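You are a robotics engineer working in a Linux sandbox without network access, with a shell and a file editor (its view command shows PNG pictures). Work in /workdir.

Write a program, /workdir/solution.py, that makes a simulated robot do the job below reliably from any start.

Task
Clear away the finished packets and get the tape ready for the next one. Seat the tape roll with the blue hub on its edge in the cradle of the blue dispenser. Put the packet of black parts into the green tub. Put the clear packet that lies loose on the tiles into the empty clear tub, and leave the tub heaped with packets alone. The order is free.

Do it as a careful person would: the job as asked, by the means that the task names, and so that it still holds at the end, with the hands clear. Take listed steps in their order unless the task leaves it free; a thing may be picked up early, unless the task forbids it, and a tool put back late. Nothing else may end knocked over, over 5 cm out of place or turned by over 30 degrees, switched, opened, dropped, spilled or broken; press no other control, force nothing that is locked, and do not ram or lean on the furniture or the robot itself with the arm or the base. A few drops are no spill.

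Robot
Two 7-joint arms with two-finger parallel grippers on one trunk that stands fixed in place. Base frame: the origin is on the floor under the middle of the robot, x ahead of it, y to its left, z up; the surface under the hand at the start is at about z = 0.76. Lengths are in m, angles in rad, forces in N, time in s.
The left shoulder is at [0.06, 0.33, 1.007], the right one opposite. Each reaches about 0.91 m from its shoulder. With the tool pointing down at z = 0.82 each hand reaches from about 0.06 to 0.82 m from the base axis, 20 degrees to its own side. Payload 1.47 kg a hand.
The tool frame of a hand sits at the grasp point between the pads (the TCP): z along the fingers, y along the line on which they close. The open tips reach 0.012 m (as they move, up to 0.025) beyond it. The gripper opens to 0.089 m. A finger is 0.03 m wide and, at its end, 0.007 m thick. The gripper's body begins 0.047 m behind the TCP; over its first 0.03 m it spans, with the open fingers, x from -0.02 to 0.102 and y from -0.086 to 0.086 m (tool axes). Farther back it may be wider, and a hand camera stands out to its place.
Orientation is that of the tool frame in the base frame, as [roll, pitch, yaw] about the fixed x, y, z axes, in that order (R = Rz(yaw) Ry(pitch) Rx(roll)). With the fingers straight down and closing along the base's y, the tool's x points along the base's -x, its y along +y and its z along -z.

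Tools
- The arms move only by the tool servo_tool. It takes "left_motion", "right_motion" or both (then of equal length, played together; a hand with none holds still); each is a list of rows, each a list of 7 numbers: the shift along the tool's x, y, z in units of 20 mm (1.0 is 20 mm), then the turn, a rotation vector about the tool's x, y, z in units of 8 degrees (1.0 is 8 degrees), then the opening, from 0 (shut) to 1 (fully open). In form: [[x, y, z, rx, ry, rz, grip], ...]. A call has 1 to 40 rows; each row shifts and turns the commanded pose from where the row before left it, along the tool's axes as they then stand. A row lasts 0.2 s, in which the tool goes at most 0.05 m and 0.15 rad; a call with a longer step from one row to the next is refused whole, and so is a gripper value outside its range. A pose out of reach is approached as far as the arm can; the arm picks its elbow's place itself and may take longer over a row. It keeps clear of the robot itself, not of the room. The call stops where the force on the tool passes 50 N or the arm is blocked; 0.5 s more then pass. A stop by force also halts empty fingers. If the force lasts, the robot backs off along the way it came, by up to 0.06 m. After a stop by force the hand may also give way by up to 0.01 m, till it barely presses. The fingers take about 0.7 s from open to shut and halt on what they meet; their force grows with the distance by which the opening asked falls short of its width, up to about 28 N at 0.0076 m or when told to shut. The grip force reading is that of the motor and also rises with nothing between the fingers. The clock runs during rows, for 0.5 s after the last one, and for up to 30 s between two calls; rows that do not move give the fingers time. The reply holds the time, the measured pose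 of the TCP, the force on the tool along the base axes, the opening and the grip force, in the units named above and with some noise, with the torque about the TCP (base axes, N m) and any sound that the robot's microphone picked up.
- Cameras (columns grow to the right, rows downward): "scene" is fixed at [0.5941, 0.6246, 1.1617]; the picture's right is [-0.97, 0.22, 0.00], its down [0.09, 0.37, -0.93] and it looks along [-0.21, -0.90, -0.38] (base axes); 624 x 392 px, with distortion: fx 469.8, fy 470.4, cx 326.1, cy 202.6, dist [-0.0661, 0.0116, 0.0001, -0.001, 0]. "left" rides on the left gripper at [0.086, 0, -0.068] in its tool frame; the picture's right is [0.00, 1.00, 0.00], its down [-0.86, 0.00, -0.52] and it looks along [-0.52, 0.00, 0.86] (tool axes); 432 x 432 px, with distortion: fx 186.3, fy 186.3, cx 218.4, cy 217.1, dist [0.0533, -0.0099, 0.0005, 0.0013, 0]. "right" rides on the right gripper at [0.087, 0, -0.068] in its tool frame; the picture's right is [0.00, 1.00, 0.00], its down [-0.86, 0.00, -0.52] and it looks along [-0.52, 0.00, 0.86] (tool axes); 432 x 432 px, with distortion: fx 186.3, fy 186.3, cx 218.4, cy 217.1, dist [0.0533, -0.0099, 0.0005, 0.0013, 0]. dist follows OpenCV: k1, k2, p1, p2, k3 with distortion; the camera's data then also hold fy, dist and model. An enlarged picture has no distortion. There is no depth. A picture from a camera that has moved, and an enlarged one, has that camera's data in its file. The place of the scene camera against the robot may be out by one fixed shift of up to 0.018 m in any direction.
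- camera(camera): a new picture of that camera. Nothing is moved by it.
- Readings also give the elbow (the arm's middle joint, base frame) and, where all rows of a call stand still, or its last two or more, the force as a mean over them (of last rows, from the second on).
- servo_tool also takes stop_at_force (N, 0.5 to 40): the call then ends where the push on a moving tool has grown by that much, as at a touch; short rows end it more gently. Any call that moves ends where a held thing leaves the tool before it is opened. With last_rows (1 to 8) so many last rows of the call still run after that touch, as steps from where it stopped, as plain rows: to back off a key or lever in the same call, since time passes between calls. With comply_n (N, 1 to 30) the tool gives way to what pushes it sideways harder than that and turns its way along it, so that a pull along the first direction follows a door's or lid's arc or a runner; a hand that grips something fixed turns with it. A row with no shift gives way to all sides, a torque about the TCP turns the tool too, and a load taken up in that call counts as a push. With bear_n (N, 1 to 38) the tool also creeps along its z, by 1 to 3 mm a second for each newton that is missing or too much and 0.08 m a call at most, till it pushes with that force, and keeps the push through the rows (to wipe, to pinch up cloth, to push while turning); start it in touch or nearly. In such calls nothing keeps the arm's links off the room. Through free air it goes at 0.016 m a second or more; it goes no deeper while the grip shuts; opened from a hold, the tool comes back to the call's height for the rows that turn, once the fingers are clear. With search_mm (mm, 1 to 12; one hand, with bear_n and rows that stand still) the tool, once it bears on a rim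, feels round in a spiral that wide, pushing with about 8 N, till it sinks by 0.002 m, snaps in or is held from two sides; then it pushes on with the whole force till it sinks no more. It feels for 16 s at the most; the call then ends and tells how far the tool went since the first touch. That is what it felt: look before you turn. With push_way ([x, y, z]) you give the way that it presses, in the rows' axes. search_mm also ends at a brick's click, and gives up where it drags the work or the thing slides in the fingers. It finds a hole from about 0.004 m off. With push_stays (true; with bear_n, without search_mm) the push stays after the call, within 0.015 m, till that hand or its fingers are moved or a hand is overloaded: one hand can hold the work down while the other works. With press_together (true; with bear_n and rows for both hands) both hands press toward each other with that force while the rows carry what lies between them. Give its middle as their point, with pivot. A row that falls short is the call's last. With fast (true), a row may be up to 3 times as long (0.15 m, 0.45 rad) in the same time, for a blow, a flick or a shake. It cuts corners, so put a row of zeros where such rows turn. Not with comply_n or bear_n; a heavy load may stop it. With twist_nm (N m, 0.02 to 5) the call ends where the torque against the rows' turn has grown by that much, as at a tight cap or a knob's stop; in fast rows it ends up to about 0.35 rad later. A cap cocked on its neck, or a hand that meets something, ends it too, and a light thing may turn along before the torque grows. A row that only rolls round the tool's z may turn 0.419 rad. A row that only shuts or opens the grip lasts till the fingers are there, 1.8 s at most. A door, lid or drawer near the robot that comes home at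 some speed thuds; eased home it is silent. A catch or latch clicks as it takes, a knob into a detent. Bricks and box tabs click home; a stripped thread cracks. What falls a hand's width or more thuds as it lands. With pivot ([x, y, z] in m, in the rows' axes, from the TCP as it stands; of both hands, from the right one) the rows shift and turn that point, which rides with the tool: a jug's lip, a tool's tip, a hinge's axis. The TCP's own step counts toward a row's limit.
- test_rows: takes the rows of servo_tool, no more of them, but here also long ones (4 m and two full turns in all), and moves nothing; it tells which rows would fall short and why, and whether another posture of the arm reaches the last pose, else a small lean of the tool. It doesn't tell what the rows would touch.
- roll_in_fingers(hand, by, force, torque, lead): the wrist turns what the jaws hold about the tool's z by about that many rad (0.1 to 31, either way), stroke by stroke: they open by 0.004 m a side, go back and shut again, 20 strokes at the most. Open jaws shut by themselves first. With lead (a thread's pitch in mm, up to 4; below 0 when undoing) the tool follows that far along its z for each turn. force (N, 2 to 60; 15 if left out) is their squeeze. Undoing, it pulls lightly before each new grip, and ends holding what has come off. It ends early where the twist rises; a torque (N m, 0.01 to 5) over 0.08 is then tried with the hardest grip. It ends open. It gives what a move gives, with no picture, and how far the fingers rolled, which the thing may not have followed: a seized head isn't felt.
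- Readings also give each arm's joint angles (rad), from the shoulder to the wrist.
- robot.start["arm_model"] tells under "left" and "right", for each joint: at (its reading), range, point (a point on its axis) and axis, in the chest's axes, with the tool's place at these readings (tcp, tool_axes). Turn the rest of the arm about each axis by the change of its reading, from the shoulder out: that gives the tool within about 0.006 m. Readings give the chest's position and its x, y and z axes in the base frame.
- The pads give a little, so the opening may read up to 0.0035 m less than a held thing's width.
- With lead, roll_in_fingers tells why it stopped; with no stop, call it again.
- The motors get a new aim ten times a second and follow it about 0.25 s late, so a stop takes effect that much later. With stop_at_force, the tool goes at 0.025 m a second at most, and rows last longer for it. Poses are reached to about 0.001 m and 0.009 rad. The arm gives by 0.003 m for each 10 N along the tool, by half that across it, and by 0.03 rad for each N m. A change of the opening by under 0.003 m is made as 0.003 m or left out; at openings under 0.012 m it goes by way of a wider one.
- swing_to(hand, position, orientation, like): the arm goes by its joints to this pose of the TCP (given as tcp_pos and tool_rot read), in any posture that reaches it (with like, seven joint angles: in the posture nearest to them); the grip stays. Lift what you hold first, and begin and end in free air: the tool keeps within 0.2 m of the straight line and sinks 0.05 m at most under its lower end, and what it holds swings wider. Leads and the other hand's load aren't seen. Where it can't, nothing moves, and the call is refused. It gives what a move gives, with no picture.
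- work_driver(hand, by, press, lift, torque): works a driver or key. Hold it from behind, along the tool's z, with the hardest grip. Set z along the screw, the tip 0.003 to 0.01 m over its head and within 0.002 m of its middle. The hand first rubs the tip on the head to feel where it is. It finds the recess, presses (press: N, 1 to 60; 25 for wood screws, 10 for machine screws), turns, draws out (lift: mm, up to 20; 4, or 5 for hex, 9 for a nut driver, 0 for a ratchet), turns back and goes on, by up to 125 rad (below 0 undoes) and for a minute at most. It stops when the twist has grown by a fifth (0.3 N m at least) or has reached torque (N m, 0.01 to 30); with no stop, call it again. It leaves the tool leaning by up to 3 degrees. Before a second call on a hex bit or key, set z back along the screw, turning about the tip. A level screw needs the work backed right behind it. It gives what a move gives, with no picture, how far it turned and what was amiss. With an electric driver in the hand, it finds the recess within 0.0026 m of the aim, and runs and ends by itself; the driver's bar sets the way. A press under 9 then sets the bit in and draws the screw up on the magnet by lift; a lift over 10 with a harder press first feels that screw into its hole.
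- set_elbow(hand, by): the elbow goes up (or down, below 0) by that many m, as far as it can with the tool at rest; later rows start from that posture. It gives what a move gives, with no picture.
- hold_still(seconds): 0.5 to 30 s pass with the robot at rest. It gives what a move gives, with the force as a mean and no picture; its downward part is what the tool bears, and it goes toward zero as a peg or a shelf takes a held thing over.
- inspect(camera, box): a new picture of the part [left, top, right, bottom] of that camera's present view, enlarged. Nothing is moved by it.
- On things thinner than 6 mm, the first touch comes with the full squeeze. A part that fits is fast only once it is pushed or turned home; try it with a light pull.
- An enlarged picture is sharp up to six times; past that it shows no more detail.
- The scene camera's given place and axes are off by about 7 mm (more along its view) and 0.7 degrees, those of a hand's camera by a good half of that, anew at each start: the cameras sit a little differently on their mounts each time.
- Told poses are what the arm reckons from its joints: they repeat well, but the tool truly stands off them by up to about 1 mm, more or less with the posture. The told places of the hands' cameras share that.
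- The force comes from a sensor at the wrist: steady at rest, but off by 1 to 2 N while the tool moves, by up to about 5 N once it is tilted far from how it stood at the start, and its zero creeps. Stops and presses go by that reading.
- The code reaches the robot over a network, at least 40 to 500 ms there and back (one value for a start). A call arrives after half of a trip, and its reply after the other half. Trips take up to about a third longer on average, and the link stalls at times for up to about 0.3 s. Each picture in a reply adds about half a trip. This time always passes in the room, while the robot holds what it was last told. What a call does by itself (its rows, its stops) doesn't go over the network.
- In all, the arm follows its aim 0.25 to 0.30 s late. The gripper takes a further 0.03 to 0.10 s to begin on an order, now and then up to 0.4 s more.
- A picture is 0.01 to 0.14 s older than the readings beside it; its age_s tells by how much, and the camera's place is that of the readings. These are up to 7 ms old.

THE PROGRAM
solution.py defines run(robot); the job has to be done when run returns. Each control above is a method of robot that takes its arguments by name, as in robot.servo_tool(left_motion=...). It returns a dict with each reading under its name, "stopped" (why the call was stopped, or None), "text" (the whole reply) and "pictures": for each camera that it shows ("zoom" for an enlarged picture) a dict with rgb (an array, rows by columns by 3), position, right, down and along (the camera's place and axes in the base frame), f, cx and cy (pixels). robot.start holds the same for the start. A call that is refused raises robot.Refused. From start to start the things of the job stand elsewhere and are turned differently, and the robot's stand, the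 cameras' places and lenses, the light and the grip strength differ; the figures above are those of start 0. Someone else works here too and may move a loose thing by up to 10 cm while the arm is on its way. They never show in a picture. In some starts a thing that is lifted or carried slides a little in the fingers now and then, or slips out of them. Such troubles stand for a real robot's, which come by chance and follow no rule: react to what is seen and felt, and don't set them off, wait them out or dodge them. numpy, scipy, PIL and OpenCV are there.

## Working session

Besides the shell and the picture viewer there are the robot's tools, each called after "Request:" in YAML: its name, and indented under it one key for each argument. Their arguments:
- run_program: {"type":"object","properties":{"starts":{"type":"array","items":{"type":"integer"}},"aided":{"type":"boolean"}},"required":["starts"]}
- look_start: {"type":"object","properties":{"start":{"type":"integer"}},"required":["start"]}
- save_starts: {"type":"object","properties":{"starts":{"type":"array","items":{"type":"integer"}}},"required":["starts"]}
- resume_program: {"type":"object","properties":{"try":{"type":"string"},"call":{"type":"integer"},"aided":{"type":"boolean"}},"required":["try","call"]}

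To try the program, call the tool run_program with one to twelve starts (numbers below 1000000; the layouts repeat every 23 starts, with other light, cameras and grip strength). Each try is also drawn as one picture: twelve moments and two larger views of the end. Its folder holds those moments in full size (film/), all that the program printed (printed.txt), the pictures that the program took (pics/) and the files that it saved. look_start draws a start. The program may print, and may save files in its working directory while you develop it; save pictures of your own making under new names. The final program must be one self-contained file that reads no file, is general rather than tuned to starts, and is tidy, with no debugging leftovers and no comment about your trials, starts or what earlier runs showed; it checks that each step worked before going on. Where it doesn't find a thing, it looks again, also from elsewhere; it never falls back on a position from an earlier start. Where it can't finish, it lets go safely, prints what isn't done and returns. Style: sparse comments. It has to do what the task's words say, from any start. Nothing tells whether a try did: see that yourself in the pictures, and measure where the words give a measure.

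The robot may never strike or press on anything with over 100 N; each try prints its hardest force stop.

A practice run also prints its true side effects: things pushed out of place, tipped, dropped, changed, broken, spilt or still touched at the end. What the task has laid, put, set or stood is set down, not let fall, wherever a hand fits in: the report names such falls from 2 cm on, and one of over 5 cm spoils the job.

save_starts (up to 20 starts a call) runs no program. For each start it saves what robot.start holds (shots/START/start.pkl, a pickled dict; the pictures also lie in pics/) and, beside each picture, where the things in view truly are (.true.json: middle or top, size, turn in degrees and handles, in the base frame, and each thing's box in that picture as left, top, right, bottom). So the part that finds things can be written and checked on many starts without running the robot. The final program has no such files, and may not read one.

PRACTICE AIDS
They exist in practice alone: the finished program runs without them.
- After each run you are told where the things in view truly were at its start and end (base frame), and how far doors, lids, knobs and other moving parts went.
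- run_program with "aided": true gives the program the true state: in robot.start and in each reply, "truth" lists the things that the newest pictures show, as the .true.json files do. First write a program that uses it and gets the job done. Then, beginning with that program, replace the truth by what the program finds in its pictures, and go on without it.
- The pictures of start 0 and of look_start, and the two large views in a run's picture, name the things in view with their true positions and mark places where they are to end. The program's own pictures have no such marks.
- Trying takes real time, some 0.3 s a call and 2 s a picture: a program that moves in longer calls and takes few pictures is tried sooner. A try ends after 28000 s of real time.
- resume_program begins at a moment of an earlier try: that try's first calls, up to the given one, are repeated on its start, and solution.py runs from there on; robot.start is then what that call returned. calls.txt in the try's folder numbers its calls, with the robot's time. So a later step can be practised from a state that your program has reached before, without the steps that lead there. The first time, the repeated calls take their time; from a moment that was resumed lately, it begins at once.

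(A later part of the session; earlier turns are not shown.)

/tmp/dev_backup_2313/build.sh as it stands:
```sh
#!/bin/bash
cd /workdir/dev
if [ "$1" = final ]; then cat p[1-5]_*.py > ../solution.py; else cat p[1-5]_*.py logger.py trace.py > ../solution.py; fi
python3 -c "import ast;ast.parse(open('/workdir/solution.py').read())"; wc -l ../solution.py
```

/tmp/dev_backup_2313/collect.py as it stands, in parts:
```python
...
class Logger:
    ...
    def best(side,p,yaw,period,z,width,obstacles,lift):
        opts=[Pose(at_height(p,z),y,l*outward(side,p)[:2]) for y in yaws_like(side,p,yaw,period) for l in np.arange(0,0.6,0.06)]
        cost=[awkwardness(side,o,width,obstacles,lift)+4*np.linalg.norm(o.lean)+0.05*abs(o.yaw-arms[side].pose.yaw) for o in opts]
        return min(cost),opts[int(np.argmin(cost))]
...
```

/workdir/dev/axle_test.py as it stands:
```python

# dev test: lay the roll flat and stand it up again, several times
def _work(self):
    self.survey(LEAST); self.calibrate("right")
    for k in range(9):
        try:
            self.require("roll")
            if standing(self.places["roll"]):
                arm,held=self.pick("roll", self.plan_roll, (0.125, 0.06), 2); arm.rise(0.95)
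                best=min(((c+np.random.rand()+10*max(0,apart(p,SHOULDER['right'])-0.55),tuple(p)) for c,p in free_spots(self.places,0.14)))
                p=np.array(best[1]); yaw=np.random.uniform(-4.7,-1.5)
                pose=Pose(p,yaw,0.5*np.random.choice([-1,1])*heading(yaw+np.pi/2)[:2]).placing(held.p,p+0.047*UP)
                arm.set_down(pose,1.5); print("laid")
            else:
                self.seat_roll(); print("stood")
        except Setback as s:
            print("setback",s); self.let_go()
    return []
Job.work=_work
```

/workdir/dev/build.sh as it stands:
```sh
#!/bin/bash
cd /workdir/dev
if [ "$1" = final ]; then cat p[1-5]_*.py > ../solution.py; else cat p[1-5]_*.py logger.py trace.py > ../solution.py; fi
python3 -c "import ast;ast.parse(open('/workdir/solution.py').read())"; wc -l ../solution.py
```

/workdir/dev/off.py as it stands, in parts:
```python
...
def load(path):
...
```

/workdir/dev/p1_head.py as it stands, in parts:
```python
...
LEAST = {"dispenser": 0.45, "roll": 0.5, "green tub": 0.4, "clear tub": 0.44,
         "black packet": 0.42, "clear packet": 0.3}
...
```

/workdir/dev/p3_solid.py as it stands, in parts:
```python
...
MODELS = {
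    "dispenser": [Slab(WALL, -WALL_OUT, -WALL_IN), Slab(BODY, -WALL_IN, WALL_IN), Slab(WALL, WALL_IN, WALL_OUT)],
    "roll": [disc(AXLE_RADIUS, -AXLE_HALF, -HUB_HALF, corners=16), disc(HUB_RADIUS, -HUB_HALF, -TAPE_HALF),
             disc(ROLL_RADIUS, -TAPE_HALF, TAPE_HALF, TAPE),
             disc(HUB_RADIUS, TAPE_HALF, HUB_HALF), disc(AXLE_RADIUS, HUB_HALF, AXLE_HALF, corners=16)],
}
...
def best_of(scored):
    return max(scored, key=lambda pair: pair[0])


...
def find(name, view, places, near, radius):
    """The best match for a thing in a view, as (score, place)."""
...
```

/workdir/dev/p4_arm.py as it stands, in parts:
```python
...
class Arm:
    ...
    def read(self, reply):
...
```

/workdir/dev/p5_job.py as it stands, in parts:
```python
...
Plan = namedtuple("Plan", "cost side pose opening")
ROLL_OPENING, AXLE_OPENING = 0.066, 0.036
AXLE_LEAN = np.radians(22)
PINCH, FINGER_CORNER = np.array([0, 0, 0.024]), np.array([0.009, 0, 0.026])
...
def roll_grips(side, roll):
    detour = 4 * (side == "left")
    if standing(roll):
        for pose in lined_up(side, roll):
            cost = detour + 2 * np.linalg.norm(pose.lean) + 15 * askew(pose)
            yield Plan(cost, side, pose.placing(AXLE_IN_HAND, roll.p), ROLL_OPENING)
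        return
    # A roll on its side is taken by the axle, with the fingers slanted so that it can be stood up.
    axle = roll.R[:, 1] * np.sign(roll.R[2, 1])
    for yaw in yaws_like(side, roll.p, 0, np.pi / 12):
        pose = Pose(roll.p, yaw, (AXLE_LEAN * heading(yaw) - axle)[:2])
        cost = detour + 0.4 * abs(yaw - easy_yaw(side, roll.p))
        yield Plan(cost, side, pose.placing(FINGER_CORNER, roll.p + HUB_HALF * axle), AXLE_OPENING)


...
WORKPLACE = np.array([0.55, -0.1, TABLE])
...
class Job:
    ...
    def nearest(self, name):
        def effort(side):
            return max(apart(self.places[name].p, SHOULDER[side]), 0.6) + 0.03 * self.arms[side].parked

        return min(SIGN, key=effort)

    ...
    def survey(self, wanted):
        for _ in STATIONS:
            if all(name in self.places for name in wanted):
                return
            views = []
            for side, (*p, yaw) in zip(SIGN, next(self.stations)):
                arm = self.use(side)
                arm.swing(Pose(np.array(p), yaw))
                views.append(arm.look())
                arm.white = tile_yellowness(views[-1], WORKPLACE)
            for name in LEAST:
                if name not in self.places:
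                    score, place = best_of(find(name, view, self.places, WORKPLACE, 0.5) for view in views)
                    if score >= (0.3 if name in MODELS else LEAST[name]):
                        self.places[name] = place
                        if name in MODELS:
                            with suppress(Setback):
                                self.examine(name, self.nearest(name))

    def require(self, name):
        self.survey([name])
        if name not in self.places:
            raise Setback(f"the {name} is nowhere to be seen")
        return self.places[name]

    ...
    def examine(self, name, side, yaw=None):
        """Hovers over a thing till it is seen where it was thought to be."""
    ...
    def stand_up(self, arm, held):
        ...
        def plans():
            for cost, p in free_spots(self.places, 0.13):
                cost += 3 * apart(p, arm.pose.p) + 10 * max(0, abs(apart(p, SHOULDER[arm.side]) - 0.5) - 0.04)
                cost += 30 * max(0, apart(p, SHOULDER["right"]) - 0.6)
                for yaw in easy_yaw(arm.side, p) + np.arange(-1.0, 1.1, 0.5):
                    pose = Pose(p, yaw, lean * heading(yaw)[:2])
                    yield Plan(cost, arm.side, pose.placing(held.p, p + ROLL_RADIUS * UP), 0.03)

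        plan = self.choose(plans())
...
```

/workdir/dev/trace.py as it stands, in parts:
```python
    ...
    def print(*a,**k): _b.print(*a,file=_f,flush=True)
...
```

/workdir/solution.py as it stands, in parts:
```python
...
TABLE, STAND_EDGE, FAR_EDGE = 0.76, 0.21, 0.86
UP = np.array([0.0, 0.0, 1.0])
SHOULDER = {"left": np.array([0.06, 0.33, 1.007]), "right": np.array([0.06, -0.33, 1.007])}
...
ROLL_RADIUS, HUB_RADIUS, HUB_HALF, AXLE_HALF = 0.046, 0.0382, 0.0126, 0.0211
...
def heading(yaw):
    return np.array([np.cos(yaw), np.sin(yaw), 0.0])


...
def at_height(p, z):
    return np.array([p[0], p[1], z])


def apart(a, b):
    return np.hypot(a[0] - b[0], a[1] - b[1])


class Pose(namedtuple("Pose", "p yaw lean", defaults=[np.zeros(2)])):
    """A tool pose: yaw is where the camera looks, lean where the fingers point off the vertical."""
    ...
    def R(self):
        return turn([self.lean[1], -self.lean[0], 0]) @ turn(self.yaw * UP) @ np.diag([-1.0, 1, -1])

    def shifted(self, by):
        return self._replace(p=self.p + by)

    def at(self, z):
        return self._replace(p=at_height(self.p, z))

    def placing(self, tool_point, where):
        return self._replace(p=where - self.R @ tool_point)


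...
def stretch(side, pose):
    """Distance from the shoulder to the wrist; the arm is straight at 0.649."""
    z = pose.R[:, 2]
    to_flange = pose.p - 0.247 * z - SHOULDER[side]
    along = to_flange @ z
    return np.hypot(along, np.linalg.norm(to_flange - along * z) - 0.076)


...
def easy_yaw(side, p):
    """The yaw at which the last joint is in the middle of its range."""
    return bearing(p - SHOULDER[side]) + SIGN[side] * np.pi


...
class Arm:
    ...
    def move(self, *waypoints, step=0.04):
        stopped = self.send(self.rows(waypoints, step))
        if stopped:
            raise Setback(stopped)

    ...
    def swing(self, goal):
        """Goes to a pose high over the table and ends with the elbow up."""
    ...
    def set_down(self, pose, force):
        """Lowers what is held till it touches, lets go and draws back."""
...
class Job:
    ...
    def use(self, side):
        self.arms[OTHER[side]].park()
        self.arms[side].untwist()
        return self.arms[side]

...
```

```bash
cd /workdir/runs; echo == 224; grep -vE "find (disp|green|clear|black)|CAL" 023_start224/trace.txt | awk '$1>56 && $1<145' | cut -c1-200; echo == 227; grep -vE "find (disp|green|clear|black)|CAL" 023_start227/trace.txt | awk '$1>280 && $1<392' | cut -c1-200
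```

```text
== 224
 56.5     joints r [ 0.57 -0.02 -0.44  2.21  0.3   1.36 -1.04] dev -0.31
 56.5 PRINT laid
 58.3     joints r [ 0.56 -0.11 -0.42  2.06  0.26  1.59 -0.95] dev -0.22
 60.5  SWING right [ 0.3  -0.58  1.08] yaw -2.09 [-0.564, -0.456, -0.188, 2.145, -0.08, 1.445, -1.775]
 65.0  SWING left [0.58 0.08 1.06] yaw 3.00 [0.429, 0.361, 0.028, 1.307, -0.012, 1.473, 0.314]
 67.2  SWING left [0.299 0.58  1.08 ] yaw 3.00 [-0.654, -0.456, -0.124, 2.152, -0.047, 1.438, -0.901]
 70.1  SWING right [ 0.6   -0.249  1.06 ] yaw -3.00 [0.129, 0.239, 0.023, 1.477, -0.003, 1.428, 0.01]
 70.1   find roll l z1.06 #14 0.79 [ 0.415 -0.225  0.775] 57 err [-3.7 -3.9 -6.4] -2 [-0.21   0.135  0.968]
 70.1   find roll r z1.06 #14 0.63 [ 0.413 -0.22   0.779] 72 err [-0.6  0.5 -1.8] 13 [-0.218  0.072  0.973]
 72.6     joints r [ 0.19 -0.44  0.09  2.48  0.04  1.09  0.12] dev -0.04
 72.6   find roll r z0.96 #15 0.87 [ 0.414 -0.22   0.782] 56 err [-0.3 -0.1  0.8] -3 [-0.195  0.129  0.972]
 74.2     joints r [ 0.2  -0.12  0.19  2.2  -0.12  1.31  0.18] dev 0.12
 74.2   find roll r z0.95 #16 0.96 [ 0.414 -0.22   0.781] 56 err [-0.   0.5 -0.4] -3 [-0.191  0.129  0.973]
 75.6     joints r [ 0.2  -0.03  0.2   2.31 -0.15  1.12  0.22] dev 0.16
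 75.6   find roll r z0.88 #17 0.94 [ 0.414 -0.22   0.781] 57 err [0.1 0.2 0.5] -2 [-0.199  0.129  0.971]
 75.6  PLAN roll right c0.0 [ 0.407 -0.214  0.821] yaw -2.88 lean [-0.172 -0.229] op 0.036
 77.0     joints r [ 0.2   0.01  0.2   2.36 -0.17  1.02  0.25] dev 0.19
 81.0  FEEL short by 8.3 z 0.8210 [0.0, 0.5, 0.3]
 82.7  JAWS 0.000 w 0.0072
 84.5     joints r [ 0.2  -0.08  0.2   2.3  -0.14  1.17  0.21] dev 0.15
 84.5 STANDUP
 85.8     joints r [ 0.2  -0.12  0.2   2.23 -0.12  1.28  0.18] dev 0.12
 89.8     joints r [ 0.7  -1.08 -0.88  3.14 -2.2   0.22  1.45] dev 1.45
 89.8  SHORT right [ 0.344 -0.189  0.868] yaw -2.68 [1.062 0.531] e 0.073 a 0.13 [0.696, -1.082, -0.878, 3.142, -2.203, 0.216, 1.454]
 89.8  HELD [14.3  0.7 38.9] [-0.285 -0.049 -0.957] err [ 0.6  0.6 -0.2] 14
 90.7     joints r [ 0.7  -1.08 -0.88  3.14 -2.2   0.22  1.45] dev 1.45
 90.7  SHORT right [ 0.343 -0.188  0.838] yaw -2.68 [1.146 0.573] e 0.102 a 0.22 [0.696, -1.08, -0.878, 3.142, -2.201, 0.216, 1.452]
 91.5     joints r [ 0.7  -1.08 -0.88  3.14 -2.2   0.22  1.45] dev 1.45
 91.5  SHORT right [ 0.343 -0.188  0.838] yaw -2.68 [1.146 0.573] e 0.102 a 0.22 [0.696, -1.08, -0.878, 3.142, -2.201, 0.216, 1.452]
 92.3     joints r [ 0.7  -1.08 -0.88  3.14 -2.2   0.22  1.45] dev 1.45
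 92.3  SHORT right [ 0.343 -0.188  0.838] yaw -2.68 [1.146 0.573] e 0.102 a 0.22 [0.696, -1.08, -0.878, 3.142, -2.201, 0.216, 1.452]
 93.1     joints r [ 0.7  -1.08 -0.88  3.14 -2.2   0.22  1.45] dev 1.45
 93.1  SHORT right [ 0.343 -0.188  0.838] yaw -2.68 [1.146 0.573] e 0.102 a 0.22 [0.696, -1.08, -0.878, 3.142, -2.201, 0.216, 1.452]
 93.1 PRINT setback the right hand falls short of its goal
 97.0     joints r [ 1.35 -0.   -0.95  2.36 -0.18  1.03  0.25] dev 0.19
100.4  FEEL short by 15.1 z 0.8216 [0.1, 0.2, 0.0]
101.2     joints r [ 1.31  0.12 -0.92  2.39 -0.06  0.92  0.17] dev 0.11
102.6  JAWS 0.029 w 0.0288
103.8     joints r [ 1.32 -0.05 -0.92  2.34 -0.2   1.08  0.26] dev 0.20
105.0     joints r [ 1.3  -0.15 -0.87  2.27 -0.26  1.23  0.31] dev 0.25
106.2     joints r [ 1.3  -0.18 -0.86  2.24 -0.27  1.27  0.32] dev 0.26
107.3     joints r [ 1.32 -0.26 -0.83  2.1  -0.3   1.49  0.34] dev 0.28
110.3  SWING right [ 0.3  -0.58  1.08] yaw -2.88 [-0.644, -0.452, -0.126, 2.147, -0.052, 1.443, -1.011]
112.6  SWING left [ 0.42  -0.001  1.08 ] yaw 1.40 [0.574, 0.038, 0.173, 1.674, -0.005, 1.435, -0.993]
115.1  SWING left [0.299 0.581 1.08 ] yaw 1.55 [-0.613, -0.454, -0.152, 2.147, -0.066, 1.442, -2.337]
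116.9  SWING right [ 0.45  -0.379  1.08 ] yaw -1.40 [-0.117, -0.29, -0.005, 2.014, -0.003, 1.415, -1.864]
116.9   find roll l z1.08 #20 1.00 [ 0.412 -0.224  0.779] -2 err [-3.8 -1.8 -1.9] -60 [0.01  0.246 0.969]
116.9   find roll r z1.08 #20 0.86 [ 0.413 -0.218  0.782] 23 err [1.9 1.3 0.7] -35 [-0.076  0.177  0.981]
119.1     joints r [ 0.01 -0.35  0.18  2.4   0.07  1.08 -1.59] dev -0.06
119.1   find roll r z0.96 #21 1.00 [ 0.413 -0.218  0.782] 27 err [1.7 0.7 0.5] -31 [-0.116  0.226  0.967]
123.0     joints r [-0.05 -0.01  0.5   2.09 -0.17  1.43  0.24] dev 0.17
123.0   find roll r z0.95 #22 0.97 [ 0.414 -0.22   0.781] 26 err [ 0.8 -0.9  0. ] -32 [-0.103  0.211  0.972]
124.3     joints r [-0.05  0.09  0.48  2.19 -0.22  1.26  0.29] dev 0.22
124.3   find roll r z0.88 #23 0.96 [ 0.413 -0.219  0.781] 26 err [ 0.9  0.2 -0.1] -32 [-0.102  0.211  0.972]
124.3  PLAN roll right c0.0 [ 0.411 -0.21   0.82 ] yaw -2.88 lean [-0.269 -0.311] op 0.036
125.7     joints r [-0.04  0.14  0.48  2.22 -0.24  1.18  0.32] dev 0.25
129.7  FEEL short by 8.9 z 0.8209 [0.4, -0.1, 0.1]
131.4  JAWS 0.000 w 0.0068
133.2     joints r [-0.04  0.06  0.48  2.16 -0.2   1.32  0.26] dev 0.20
133.2 STANDUP
134.5     joints r [-0.04  0.    0.47  2.09 -0.17  1.43  0.23] dev 0.16
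138.9     joints r [ 0.68 -1.08 -0.87  3.14 -2.21  0.21  1.46] dev 1.46
138.9  SHORT right [ 0.343 -0.189  0.869] yaw -2.68 [1.062 0.531] e 0.071 a 0.13 [0.684, -1.08, -0.869, 3.145, -2.211, 0.211, 1.459]
138.9  HELD [14.6  0.  38.6] [-0.302 -0.016 -0.953] err [ 0.4 -0.1  0.6] 13
139.9     joints r [ 0.68 -1.08 -0.87  3.15 -2.21  0.21  1.46] dev 1.46
139.9  SHORT right [ 0.343 -0.188  0.839] yaw -2.68 [1.13  0.565] e 0.101 a 0.20 [0.684, -1.082, -0.869, 3.147, -2.211, 0.211, 1.457]
140.7     joints r [ 0.68 -1.08 -0.87  3.15 -2.21  0.21  1.46] dev 1.46
140.7  SHORT right [ 0.343 -0.188  0.839] yaw -2.68 [1.13  0.565] e 0.101 a 0.20 [0.684, -1.082, -0.869, 3.147, -2.211, 0.211, 1.457]
141.5     joints r [ 0.68 -1.08 -0.87  3.15 -2.21  0.21  1.46] dev 1.46
141.5  SHORT right [ 0.343 -0.188  0.839] yaw -2.68 [1.13  0.565] e 0.101 a 0.20 [0.684, -1.082, -0.869, 3.147, -2.211, 0.211, 1.457]
142.3     joints r [ 0.68 -1.08 -0.87  3.15 -2.21  0.21  1.46] dev 1.46
142.3  SHORT right [ 0.343 -0.188  0.839] yaw -2.68 [1.13  0.565] e 0.101 a 0.20 [0.684, -1.082, -0.869, 3.147, -2.211, 0.211, 1.457]
142.3 PRINT setback the right hand falls short of its goal
== 227
280.3 PRINT setback stopped in row 6 (right hand): the held thing left the tool; the commanded pose is now the measured one
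282.1  JAWS 0.030 w 0.0300
283.5     joints r [ 1.66  0.27 -1.16  1.79  0.26  1.24 -1.78] dev -0.19
287.0  SWING right [ 0.299 -0.58   1.081] yaw -1.55 [-0.611, -0.452, -0.152, 2.143, -0.066, 1.447, -2.334]
289.2  SWING left [0.451 0.118 1.109] yaw 0.10 [0.438, -0.103, 0.056, 1.747, 0.002, 1.501, -2.552]
291.8  SWING left [0.3   0.581 1.08 ] yaw 1.55 [-0.609, -0.45, -0.154, 2.143, -0.065, 1.445, -2.328]
294.5  SWING right [ 0.45  -0.251  1.111] yaw -0.10 [0.202, -0.264, -0.002, 1.904, 0.002, 1.501, -2.841]
294.5   find roll l z1.11 #40 0.72 [0.537 0.019 0.778] -266 err [-2.5 -2.1 -2.8] 33 [-0.219 -0.015  0.976]
294.5   find roll r z1.11 #40 0.65 [0.537 0.024 0.775] -241 err [ 2.6  0.3 -6.3] 58 [-0.282 -0.158  0.946]
298.8     joints r [ 0.45  0.51  0.2   1.38 -0.1   1.26 -2.38] dev 0.06
298.8   find roll r z0.96 #41 0.99 [0.536 0.021 0.782] -241 err [-0.8  0.   1. ] 58 [-0.196 -0.11   0.974]
303.8     joints r [ 0.79  0.55 -0.17  1.34 -0.    1.42 -0.15] dev 0.00
303.8   find roll r z0.95 #42 0.90 [0.537 0.022 0.782] -236 err [ 0.4 -0.7  1.2] 63 [-0.197 -0.134  0.971]
306.6     joints r [ 0.78  0.59 -0.15  1.46  0.02  1.25 -0.14] dev -0.00
306.6   find roll r z0.88 #43 0.95 [0.537 0.022 0.782] -235 err [ 0.2 -0.9  1. ] 64 [-0.194 -0.135  0.972]
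306.6  PLAN roll right c0.1 [0.53  0.017 0.821] yaw -2.36 lean [-0.077 -0.136] op 0.036
308.6     joints r [ 0.77  0.62 -0.14  1.5   0.02  1.17 -0.16] dev -0.00
312.9  FEEL short by 7.9 z 0.8212 [0.1, 0.2, 0.5]
314.9  JAWS 0.000 w 0.0067
316.9     joints r [ 0.78  0.57 -0.17  1.43  0.03  1.29 -0.16] dev -0.01
316.9 STANDUP
318.3     joints r [ 0.78  0.55 -0.16  1.35  0.02  1.39 -0.16] dev -0.01
322.9     joints r [-0.09  0.68  0.77  2.77  0.09 -1.34 -0.47] dev -0.47
322.9  HELD [18.7  0.8 36.7] [-0.127 -0.023 -0.992] err [-0.8  1.1  0.7] 42
325.5     joints r [-0.32  1.4   0.86  2.6  -0.37 -1.63 -1.06] dev -1.07
328.3  FEEL short by 25.9 z 0.8033 [0.5, -0.2, -0.2]
329.3     joints r [-0.3   1.45  0.8   2.55 -0.43 -1.63 -1.05] dev -1.05
330.9  JAWS 0.028 w 0.0281
332.4 PRINT setback stopped in row 2 (right hand): the arm was blocked (forearm on something outside); the commanded pose is now the measured one
334.4     joints r [-0.6   1.59  1.38  2.78 -0.05 -1.54 -1.53] dev -1.53
335.8     joints r [-0.61  1.49  1.67  2.79  0.25 -1.53 -1.54] dev -1.54
340.9  SWING right [ 0.3  -0.58  1.08] yaw -2.49 [-0.609, -0.457, -0.152, 2.149, -0.068, 1.442, -1.386]
345.6  SWING left [0.58  0.081 1.06 ] yaw 3.00 [0.45, 0.363, -0.003, 1.302, 0.0, 1.478, 0.302]
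349.1  SWING left [0.3   0.58  1.081] yaw 3.00 [-0.649, -0.45, -0.119, 2.145, -0.056, 1.443, -0.89]
352.4  SWING right [ 0.6   -0.251  1.06 ] yaw -3.00 [0.127, 0.234, 0.023, 1.482, -0.009, 1.422, 0.007]
352.4   find roll l z1.06 #46 0.59 [0.524 0.018 0.777] -56 err [-2.5 -0.5 -3.8] 69 [0.255 0.174 0.951]
352.4   find roll r z1.06 #46 0.66 [0.523 0.024 0.777] -78 err [ 2.   4.4 -3.8] 47 [0.244 0.051 0.968]
356.5     joints r [ 0.48  0.31  0.23  1.68 -0.08  1.17  0.59] dev 0.05
356.5   find roll r z0.96 #47 1.00 [0.525 0.02  0.782] -70 err [-0.2 -0.2  1.3] 55 [0.225 0.08  0.971]
359.8     joints r [0.41 0.94 0.18 0.73 0.24 1.9  1.1 ] dev -0.06
359.8   find roll r z0.95 #48 0.97 [0.526 0.019 0.782] -74 err [-0.1 -0.9  0.9] 51 [0.229 0.067 0.971]
362.4     joints r [0.4  0.95 0.18 0.9  0.24 1.73 1.04] dev -0.12
362.4   find roll r z0.88 #49 0.93 [0.526 0.02  0.782] -72 err [ 0.2 -0.7  1. ] 53 [0.229 0.073 0.971]
362.4  PLAN roll right c0.5 [0.536 0.022 0.821] yaw -3.67 lean [-0.561  0.119] op 0.036
364.3     joints r [0.4  0.96 0.17 0.97 0.24 1.65 1.02] dev -0.14
368.4  FEEL short by 7.5 z 0.8202 [-0.2, 0.0, 0.7]
370.2  JAWS 0.000 w 0.0067
372.1     joints r [0.4  0.95 0.17 0.85 0.24 1.79 1.06] dev -0.10
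372.1 STANDUP
374.4     joints r [0.4  0.94 0.18 0.74 0.25 1.89 1.09] dev -0.07
379.4     joints r [ 1.    0.33  0.14  2.25 -1.46  1.25  2.55] dev 1.48
379.4  HELD [13.3  0.5 38.6] [-0.4   -0.004 -0.916] err [-0.5  1.1 -0.7] -0
381.2     joints r [ 1.    0.38  0.14  2.24 -1.46  1.21  2.58] dev 1.51
384.7  FEEL short by 14.6 z 0.8089 [0.3, 0.4, 0.0]
385.7     joints r [ 1.    0.47  0.13  2.22 -1.5   1.21  2.65] dev 1.59
387.3  JAWS 0.029 w 0.0288
388.6     joints r [ 1.06  0.42  0.19  2.24 -1.39  1.28  2.63] dev 1.48
390.6     joints r [ 1.04  0.2   0.22  2.27 -1.3   1.31  2.43] dev 1.28
390.6 PRINT stood
390.6 PRINT Done: both packets are in their tubs and the roll is seated.
390.6 PRINT END cpu 17
```

```bash
cd /workdir/dev; grep -h HELD ../runs/023_*/trace.txt | cut -c1-70; python3 - <<'EOF'
import pickle,glob
s=pickle.load(open(sorted(glob.glob('/workdir/shots/*/start.pkl'))[0],'rb'))
m=s['arm_model']['right']
for k,v in m.items(): print(k,v)
EOF
cat p[1-5]_*.py > ../solution.py; cat >> ../solution.py <<'EOF'

def run(robot):
    np.set_printoptions(precision=2,suppress=True,linewidth=200)
    job=Job(robot); arm=job.use("right")
    held=np.array([0.015,0,0.038])
    for r in (0.42,0.50,0.58):
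        for off in (-1.5,-1.2,-0.9,-0.6,0.6,0.9,1.2,1.5):
            p=at_height(SHOULDER["right"]+r*heading(-0.4),TABLE+ROLL_RADIUS)
            yaw=easy_yaw("right",p)+off
            try:
                arm.swing(Pose(at_height(p,1.02),yaw))
                arm.move(Pose(at_height(p,0.9),yaw,0.4*heading(yaw)[:2]))
                pose=Pose(p,yaw,-1.27*heading(yaw)[:2]).placing(held,p)
                arm.move(pose.shifted(0.06*UP),pose.shifted(0.01*UP),step=0.02)
                j=np.array(arm.joints); e=np.linalg.norm(arm.pose.p-pose.p-0.01*UP)
                back=pose.shifted(-0.05*pose.R[:,2]); arm.move(back,back.at(0.915),step=0.025)
                e2=np.linalg.norm(arm.pose.p-back.at(0.915).p); j2=np.array(arm.joints)
                arm.move(Pose(at_height(arm.pose.p,0.96),yaw))
                print(r,off,'e %.3f %.3f'%(e,e2),j,j2,np.array(arm.joints),'st %.2f'%stretch("right",pose))
            except Setback as s: print(r,off,s)
EOF
```

```text
 85.9  HELD [12.4  0.5 36.7] [-0.196  0.004 -0.981] err [-2.5 -1.6  1.
259.2  HELD [15.   1.1 36.6] [-0.25  -0.041 -0.967] err [ 0.7 -2.   0.
329.8  HELD [10.5  0.4 37.9] [-0.25   0.017 -0.968] err [ 1.9 -2.   0.
 98.8  HELD [13.8  0.  36.8] [-0.289  0.005 -0.957] err [ 1.1 -0.5  0.
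174.2  HELD [15.4  0.6 38. ] [-0.27  -0.028 -0.962] err [0.1 0.5 0.1] 
102.0  HELD [13.1  0.  39.8] [-0.37  -0.004 -0.929] err [ 0.8 -0.8  0.
188.8  HELD [15.5 -0.2 39.7] [-0.281 -0.004 -0.96 ] err [-0.   1.   0.
280.7  HELD [11.4 -0.5 40.7] [-0.379  0.025 -0.925] err [ 1.1 -1.1  0.
368.3  HELD [15.4 -0.5 39. ] [-0.294  0.043 -0.955] err [ 0.4 -0.6  0.
140.4  HELD [12.6  0.1 39.7] [-0.347  0.006 -0.938] err [ 0.3 -0.2 -0.
 89.8  HELD [14.3  0.7 38.9] [-0.285 -0.049 -0.957] err [ 0.6  0.6 -0.
138.9  HELD [14.6  0.  38.6] [-0.302 -0.016 -0.953] err [ 0.4 -0.1  0.
196.4  HELD [14.9  0.1 38.2] [-0.314 -0.004 -0.949] err [-0.2 -0.  -0.
251.9  HELD [14.  -0.1 38.5] [-0.355 -0.002 -0.935] err [0.2 0.  0.6] 
304.4  HELD [13.   0.1 39.2] [-0.347 -0.003 -0.938] err [0.4 0.2 0.1] 
357.4  HELD [12.9 -0.1 39.3] [-0.358 -0.    -0.934] err [0.2 0.2 0.5] 
412.7  HELD [12.7  0.1 39.6] [-0.363 -0.006 -0.932] err [ 0.3 -0.3 -0.
466.3  HELD [13.8 -0.2 38.7] [-0.365 -0.001 -0.931] err [0.7 0.4 0.3] 
 97.5  HELD [14.4 -0.6 37.4] [-0.312 -0.004 -0.95 ] err [-0.   0.5  0.
169.3  HELD [14.  -0.8 38. ] [-0.262  0.028 -0.965] err [-0.4 -0.9  0.
244.8  HELD [14.2 -0.1 38. ] [-0.314 -0.017 -0.949] err [-0.4 -0.7 -0.
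336.7  HELD [14.1 -0.5 37.4] [-0.313  0.002 -0.95 ] err [0.2 1.4 0.5] 
 98.0  HELD [14.  -0.4 38.2] [-0.36  -0.002 -0.933] err [ 0.7  0.5 -0.
186.5  HELD [13.2  0.2 37.9] [-0.325 -0.003 -0.946] err [-0.2  1.  -0.
267.4  HELD [13.6  0.3 37.7] [-0.308 -0.009 -0.951] err [1.  0.3 0.3] 
357.3  HELD [13.   1.2 38.1] [-0.262 -0.042 -0.964] err [-0.4  1.  -0.
123.4  HELD [16.4  0.4 37.4] [-0.25  -0.015 -0.968] err [ 0.6 -0.5 -0.
251.4  HELD [12.4  0.9 38.6] [-0.375 -0.033 -0.926] err [0.2 1.1 0.6] 
322.9  HELD [18.7  0.8 36.7] [-0.127 -0.023 -0.992] err [-0.8  1.1  0.
379.4  HELD [13.3  0.5 38.6] [-0.4   -0.004 -0.916] err [-0.5  1.1 -0.
at [1.32104, -0.78906, -0.68312, 2.05687, -0.47072, 1.72857, -2.4213]
range [[-3.05433, 3.05433], [-2.02458, 2.05949], [-3.05433, 3.05433], [-0.05236, 3.15905], [-3.05433, 3.05433], [-1.65806, 3.10669], [-3.05433, 3.05433]]
point [[0.06, -0.33, 0.0], [0.06, -0.33, 0.0], [0.0086, -0.5315, 0.2064], [0.0478, -0.5119, 0.2353], [0.317, -0.3224, 0.3575], [0.317, -0.3224, 0.3575], [0.3742, -0.2722, 0.2605]]
axis [[0.0, 0.0, 1.0], [-0.969, 0.2472, 0.0], [-0.1754, -0.6877, 0.7045], [-0.6416, 0.6227, 0.448], [0.7422, 0.6514, 0.1576], [-0.6596, 0.7516, 0.0001], [0.0003, 0.0004, -1.0]]
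slides [False, False, False, False, False, False, False]
tcp [0.3742, -0.2722, 0.1107]
tool_axes [[-1.0, -0.0001, -0.0003], [-0.0001, 1.0, 0.0004], [0.0003, 0.0004, -1.0]]
```

Request:
run_program:
  starts: [221]
  aided: true

```text
start 221: the program ran to its end; ended at 327 s after 145 calls; force stops 0; side effects: none; picture: runs/024_start221/film.png
truly, at the start (base frame, m): tape roll middle [0.63, -0.055, 0.806], turned -151.0 degrees; tape dispenser cradle top [0.73, -0.12, 0.772], turned -90.0 degrees; sleeve packet middle [0.425, -0.185, 0.774], turned 0.0 degrees; green tub middle [0.375, 0.203, 0.787], turned 101.0 degrees; clear tab packet middle [0.594, 0.033, 0.769], turned 1.0 degrees; clear five-packet tub middle [0.631, 0.177, 0.775], turned -57.0 degrees; blue tape dispenser middle [0.73, -0.152, 0.798], turned -90.0 degrees
truly, at the end (base frame, m): tape roll middle [0.63, -0.055, 0.806], turned -151.0 degrees; tape dispenser cradle top [0.73, -0.12, 0.772], turned -90.0 degrees; sleeve packet middle [0.425, -0.185, 0.774], turned 0.0 degrees; green tub middle [0.375, 0.203, 0.787], turned 101.0 degrees; clear tab packet middle [0.594, 0.033, 0.769], turned 1.0 degrees; clear five-packet tub middle [0.631, 0.177, 0.775], turned -57.0 degrees; carton flap middle [0.838, -0.509, 0.762], turned to -0.1 degrees (shut 0.0, open 80.0)
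truly, parts that move: carton flap turns from 0 (shut) to 80 (open) degrees: -0.1 at the start, -0.1 to -0.1 on the way, -0.1 at the end
1] [-0.15  0.11 -0.07  1.93  0.01  1.1   1.67] st 0.50
0.5 -1.2 e 0.001 0.001 [ 0.33  0.62 -0.21  2.06 -1.2   1.29  2.63] [ 0.42  0.38 -0.17  2.07 -1.12  1.46  2.46] [ 0.07  0.03 -0.3   2.03  0.01  1.09  1.37] st 0.42
0.5 -0.9 e 0.002 0.001 [ 0.1   0.45  0.02  2.33 -1.61  1.25  2.76] [ 0.16  0.14  0.09  2.41 -1.42  1.32  2.53] [ 0.02 -0.06 -0.26  2.13 -0.02  1.07  1.07] st 0.34
0.5 -0.6 e 0.001 0.001 [-0.08  0.33  0.11  2.55 -2.02  1.17  2.88] [-0.02 -0.11  0.17  2.71 -1.77  1.08  2.6 ] [ 0.13 -0.13 -0.39  2.19 -0.06  1.07  0.77] st 0.28
0.5 0.6 e 0.001 0.001 [-0.65  0.34 -0.18  2.56  2.03  1.2  -2.87] [-0.69 -0.11 -0.26  2.71  1.77  1.07 -2.59] [-0.87 -0.13  0.34  2.2   0.05  1.06 -0.75] st 0.28
0.5 0.9 e 0.001 0.001 [-0.87  0.45 -0.05  2.33  1.61  1.26 -2.77] [-0.92  0.14 -0.14  2.41  1.42  1.33 -2.53] [-0.74 -0.06  0.19  2.12  0.01  1.08 -1.06] st 0.34
0.5 1.2 e 0.001 0.001 [-0.96  0.6   0.02  2.06  1.27  1.37 -2.66] [-1.02  0.38 -0.04  2.06  1.17  1.52 -2.48] [-0.65  0.03  0.07  2.03  0.01  1.09 -1.38] st 0.42
0.5 1.5 e 0.001 0.001 [-1.11  0.8   0.23  1.74  0.92  1.48 -2.52] [-1.19  0.65  0.22  1.66  0.89  1.67 -2.38] [-0.74  0.11  0.17  1.93 -0.02  1.1  -1.66] st 0.50
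0.58 -1.5 e 0.001 0.001 [ 0.3   1.03 -0.36  1.37 -0.84  1.47  2.33] [ 0.36  0.89 -0.34  1.31 -0.84  1.64  2.19] [-0.15  0.38 -0.12  1.57  0.04  1.2   1.62] st 0.57
0.58 -1.2 e 0.000 0.001 [ 0.35  0.79 -0.35  1.78 -1.13  1.2   2.46] [ 0.46  0.58 -0.35  1.81 -1.09  1.36  2.33] [-0.07  0.29 -0.2   1.7   0.06  1.16  1.31] st 0.48
0.58 -0.9 e 0.001 0.002 [ 0.35  0.63 -0.36  2.08 -1.52  1.02  2.65] [ 0.45  0.33 -0.34  2.18 -1.43  1.16  2.44] [ 0.03  0.21 -0.32  1.81  0.07  1.13  0.98] st 0.41
0.58 -0.6 e 0.002 0.001 [ 0.33  0.51 -0.41  2.29 -2.02  0.91  2.89] [ 0.42  0.11 -0.4   2.46 -1.85  0.99  2.57] [ 0.22  0.16 -0.56  1.89  0.1   1.11  0.63] st 0.35
0.58 0.6 e 0.003 0.000 [-1.09  0.5   0.36  2.29  2.02  0.93 -2.86] [-1.14  0.11  0.32  2.46  1.86  0.99 -2.57] [-0.93  0.15  0.46  1.89 -0.08  1.12 -0.64] st 0.35
0.58 0.9 e 0.002 0.001 [-1.11  0.63  0.32  2.07  1.54  1.04 -2.65] [-1.19  0.32  0.28  2.18  1.44  1.18 -2.44] [-0.76  0.21  0.25  1.81 -0.06  1.13 -0.99] st 0.41
0.58 1.2 e 0.001 0.001 [-1.13  0.79  0.33  1.79  1.15  1.21 -2.48] [-1.22  0.58  0.31  1.81  1.1   1.38 -2.33] [-0.68  0.29  0.14  1.7  -0.04  1.16 -1.32] st 0.48
0.58 1.5 e 0.001 0.001 [-1.07  1.01  0.31  1.38  0.86  1.49 -2.35] [-1.15  0.88  0.32  1.32  0.86  1.65 -2.2 ] [-0.62  0.38  0.08  1.57 -0.02  1.19 -1.64] st 0.57
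```

```bash
cd /workdir/dev && ./build.sh final; head -12 ../runs/024_start221/printed.txt
```

```text
1251 ../solution.py
0.42 -1.5 e 0.001 0.001 [-0.09  0.66  0.32  1.99 -1.08  1.69  2.77] [-0.03  0.49  0.39  1.93 -0.99  1.85  2.62] [-0.39 -0.15  0.2   2.22  0.02  1.07  1.69] st 0.43
0.42 -1.2 e 0.001 0.002 [-0.14  0.51  0.4   2.28 -1.31  1.55  2.81] [-0.1   0.26  0.51  2.28 -1.13  1.65  2.62] [-0.27 -0.23  0.07  2.31  0.02  1.07  1.39] st 0.36
0.42 -0.9 e 0.001 0.001 [-0.35  0.41  0.6   2.54 -1.61  1.49  2.88] [-0.31 -0.04  0.73  2.62 -1.27  1.36  2.58] [-0.14 -0.33 -0.06  2.4  -0.02  1.07  1.11] st 0.28
0.42 -0.6 e 0.000 0.001 [-0.82  0.36  0.96  2.79 -2.    1.48  2.89] [-0.62 -0.57  0.96  2.93 -1.4   0.77  2.53] [ 0.   -0.41 -0.23  2.45 -0.1   1.09  0.83] st 0.21
0.42 0.6 e 0.001 0.001 [ 1.17 -0.37 -2.19  2.75  1.82  0.94 -3.06] [ 1.11  0.5  -2.28  2.92  1.71  1.56 -2.53] [ 1.16  1.12 -2.09  2.37  0.9   1.56 -1.53] st 0.21
0.42 0.9 e 0.001 0.001 [-0.36  0.43 -0.69  2.55  1.62  1.52 -2.87] [-0.36 -0.04 -0.86  2.61  1.27  1.36 -2.58] [-0.57 -0.32 -0.02  2.39 -0.    1.07 -1.09] st 0.28
0.42 1.2 e 0.001 0.001 [-0.62  0.53 -0.45  2.28  1.32  1.58 -2.82] [-0.66  0.27 -0.56  2.28  1.14  1.66 -2.62] [-0.48 -0.24 -0.13  2.31 -0.03  1.07 -1.39] st 0.36
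0.42 1.5 e 0.001 0.000 [-0.7   0.66 -0.33  1.99  1.09  1.69 -2.78] [-0.78  0.49 -0.38  1.92  0.99  1.85 -2.62] [-0.39 -0.14 -0.21  2.22 -0.03  1.07 -1.68] st 0.43
0.5 -1.5 e 0.001 0.000 [ 0.24  0.79 -0.14  1.73 -0.97  1.52  2.55] [ 0.29  0.64 -0.1   1.66 -0.94  1.71  2.41] [-0.15  0.11 -0.07  1.93  0.01  1.1   1.67] st 0.50
0.5 -1.2 e 0.001 0.001 [ 0.33  0.62 -0.21  2.06 -1.2   1.29  2.63] [ 0.42  0.38 -0.17  2.07 -1.12  1.46  2.46] [ 0.07  0.03 -0.3   2.03  0.01  1.09  1.37] st 0.42
0.5 -0.9 e 0.002 0.001 [ 0.1   0.45  0.02  2.33 -1.61  1.25  2.76] [ 0.16  0.14  0.09  2.41 -1.42  1.32  2.53] [ 0.02 -0.06 -0.26  2.13 -0.02  1.07  1.07] st 0.34
0.5 -0.6 e 0.001 0.001 [-0.08  0.33  0.11  2.55 -2.02  1.17  2.88] [-0.02 -0.11  0.17  2.71 -1.77  1.08  2.6 ] [ 0.13 -0.13 -0.39  2.19 -0.06  1.07  0.77] st 0.28
```

```bash
cd /workdir/dev && python3 - <<'EOF'
def sub(path, old, new):
    s = open(path).read()
    assert s.count(old) == 1, (path, old, s.count(old))
    open(path, "w").write(s.replace(old, new))
sub("p5_job.py", "AXLE_LEAN = np.radians(22)", """AXLE_LEAN = np.radians(25)
# A nearly level hand has to lie across the forearm, or the wrist folds up against its stop.
ACROSS = np.array([-1.5, -1.2, 1.2, 1.5])""")
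sub("p5_job.py", "cost = detour + 0.4 * abs(yaw - easy_yaw(side, roll.p))", "cost = detour + 0.4 * abs(easy_yaw(side, roll.p) + ACROSS - yaw).min()")
sub("p5_job.py", '''                for yaw in easy_yaw(arm.side, p) + np.arange(-1.0, 1.1, 0.5):
                    pose = Pose(p, yaw, lean * heading(yaw)[:2])
                    yield Plan(cost, arm.side, pose.placing(held.p, p + ROLL_RADIUS * UP), 0.03)
''', '''                for yaw in easy_yaw(arm.side, p) + ACROSS:
                    pose = Pose(p, yaw, lean * heading(yaw)[:2]).placing(held.p, p + ROLL_RADIUS * UP)
                    yield Plan(cost + 0.2 * abs(yaw - arm.pose.yaw), arm.side, pose, 0.03)
''')
sub("p5_job.py", '''            for name in LEAST:
                if name not in self.places:
                    score, place = best_of(find(name, view, self.places, WORKPLACE, 0.5) for view in views)
                    if score >= (0.3 if name in MODELS else LEAST[name]):
                        self.places[name] = place
                        if name in MODELS:
                            with suppress(Setback):
                                self.examine(name, self.nearest(name))
''', '''            for name in LEAST:
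                if name not in self.places:
                    self.discover(name, views)

    def discover(self, name, views):
        """Notes where the views show a thing; the blue ones are confirmed from close by."""
        found = [find(name, view, self.places, WORKPLACE, 0.85 if name == "roll" else 0.5) for view in views]
        for score, place in sorted(found, key=lambda pair: -pair[0]):
            if name not in self.places and score >= (0.3 if name in MODELS else LEAST[name]):
                self.places[name] = place
                if name in MODELS:
                    with suppress(Setback):
                        self.examine(name, self.nearest(name))
''')
EOF
./build.sh final; ls ../runs/023_start221/pics | tail -50 | head -30; ls ../runs/023_start221/film
```

```text
1258 ../solution.py
190_right.json
190_right.png
193_left.json
193_left.png
197_right.json
197_right.png
199_zoom.json
199_zoom.png
200_right.json
200_right.png
204_left.json
204_left.png
208_right.json
208_right.png
211_left.json
211_left.png
214_right.json
214_right.png
218_left.json
218_left.png
221_right.json
221_right.png
224_left.json
224_left.png
227_right.json
227_right.png
230_zoom.json
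230_zoom.png
231_right.json
231_right.png
00_0s.png
01_26s.png
02_51s.png
03_77s.png
04_94s.png
05_123s.png
06_145s.png
07_183s.png
08_218s.png
09_279s.png
10_330s.png
11_402s.png
```

```bash
cd /workdir/runs/023_start221/pics && python3 - <<'EOF'
from PIL import Image, ImageDraw
import json
fs=['190_right','197_right','208_right','214_right','221_right','227_right','204_left','211_left']
W=Image.new('RGB',(432*4,432*2))
for i,f in enumerate(fs):
    im=Image.open(f+'.png').convert('RGB'); j=json.load(open(f+'.json'))
    ImageDraw.Draw(im).text((5,5),f+' '+str([round(x,2) for x in j['position']]),fill='red'); W.paste(im,(432*(i%4),432*(i//4)))
W.save('/tmp/m.png')
EOF
```

```text
(no output)
```

View /tmp/m.png

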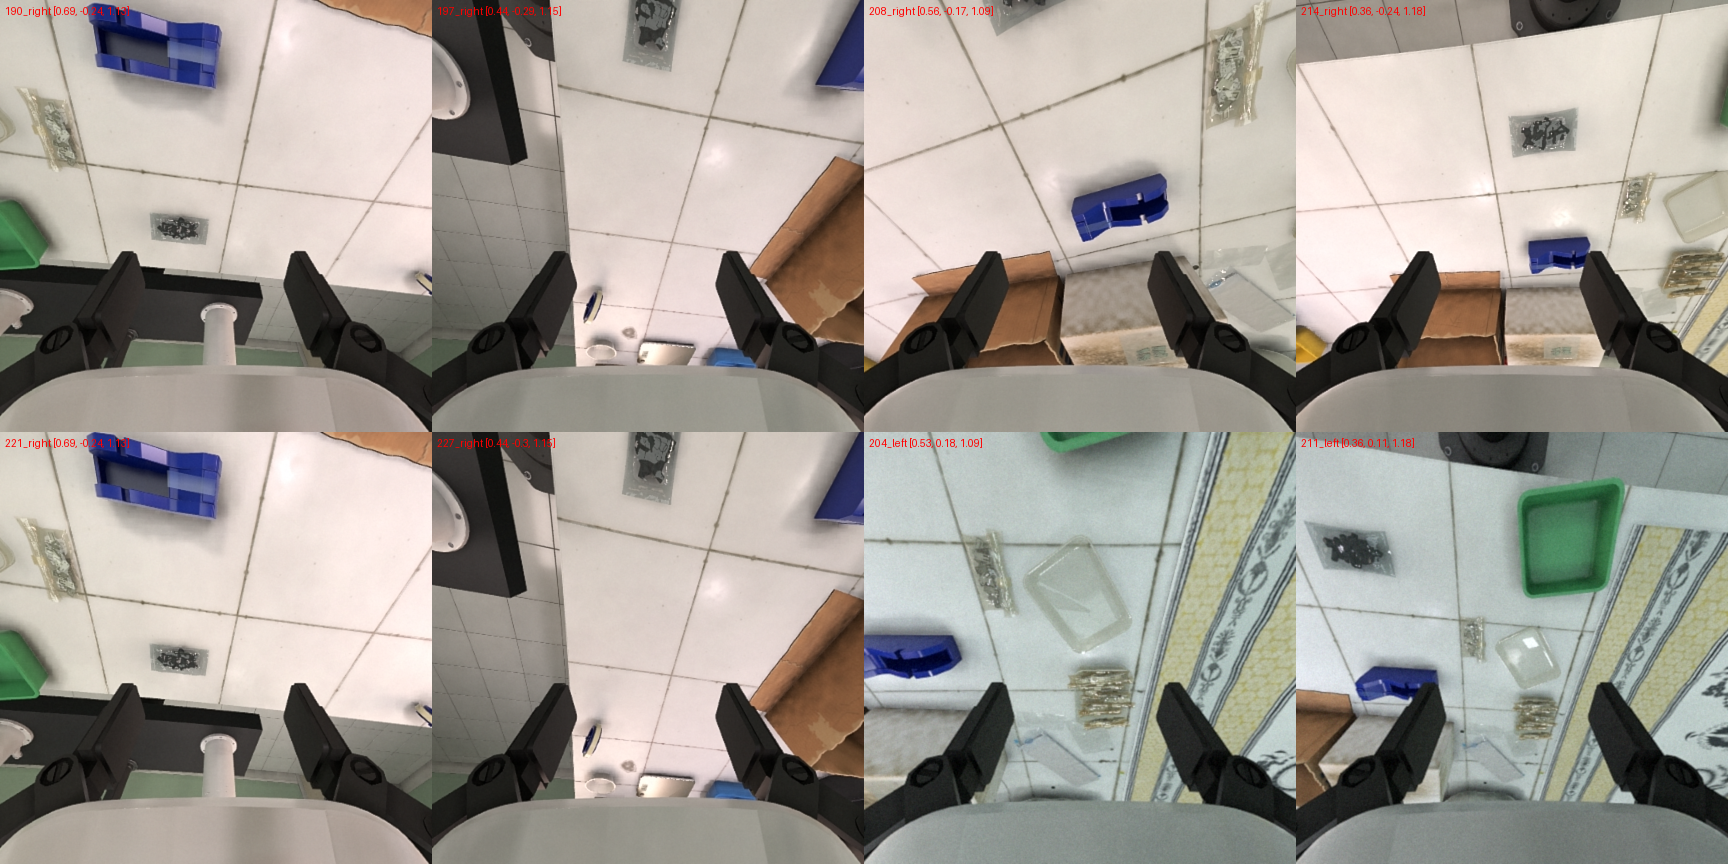

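```bash
cd /workdir/dev && python3 - <<'EOF'
def sub(path, old, new):
    s = open(path).read()
    assert s.count(old) == 1, (path, old, s.count(old))
    open(path, "w").write(s.replace(old, new))
sub("p5_job.py", '''                cost += 30 * max(0, apart(p, SHOULDER["right"]) - 0.6)
''', '''                cost += 30 * max(0, apart(p, SHOULDER["right"]) - 0.6) + 6 * max(0, 0.5 - p[0])
''')
sub("axle_test.py", '''                p=np.array(best[1]); yaw=np.random.uniform(-4.7,-1.5)
''', '''                p=np.array(best[1]); yaw=np.random.uniform(-4.7,-1.5)
                if k==2: p=np.array([np.random.uniform(0.42,0.55),np.random.uniform(-0.8,-0.62),TABLE])
''')
sub("axle_test.py", '''                arm.set_down(pose,1.5); print("laid")''', '''                if k==2 and np.random.rand()<0.5: pose=Pose(p,yaw).placing(held.p,p+0.047*UP)
                arm.set_down(pose,1.5); print("laid")''')
EOF
./build.sh && cat axle_test.py >> ../solution.py
```

```text
1348 ../solution.py
```

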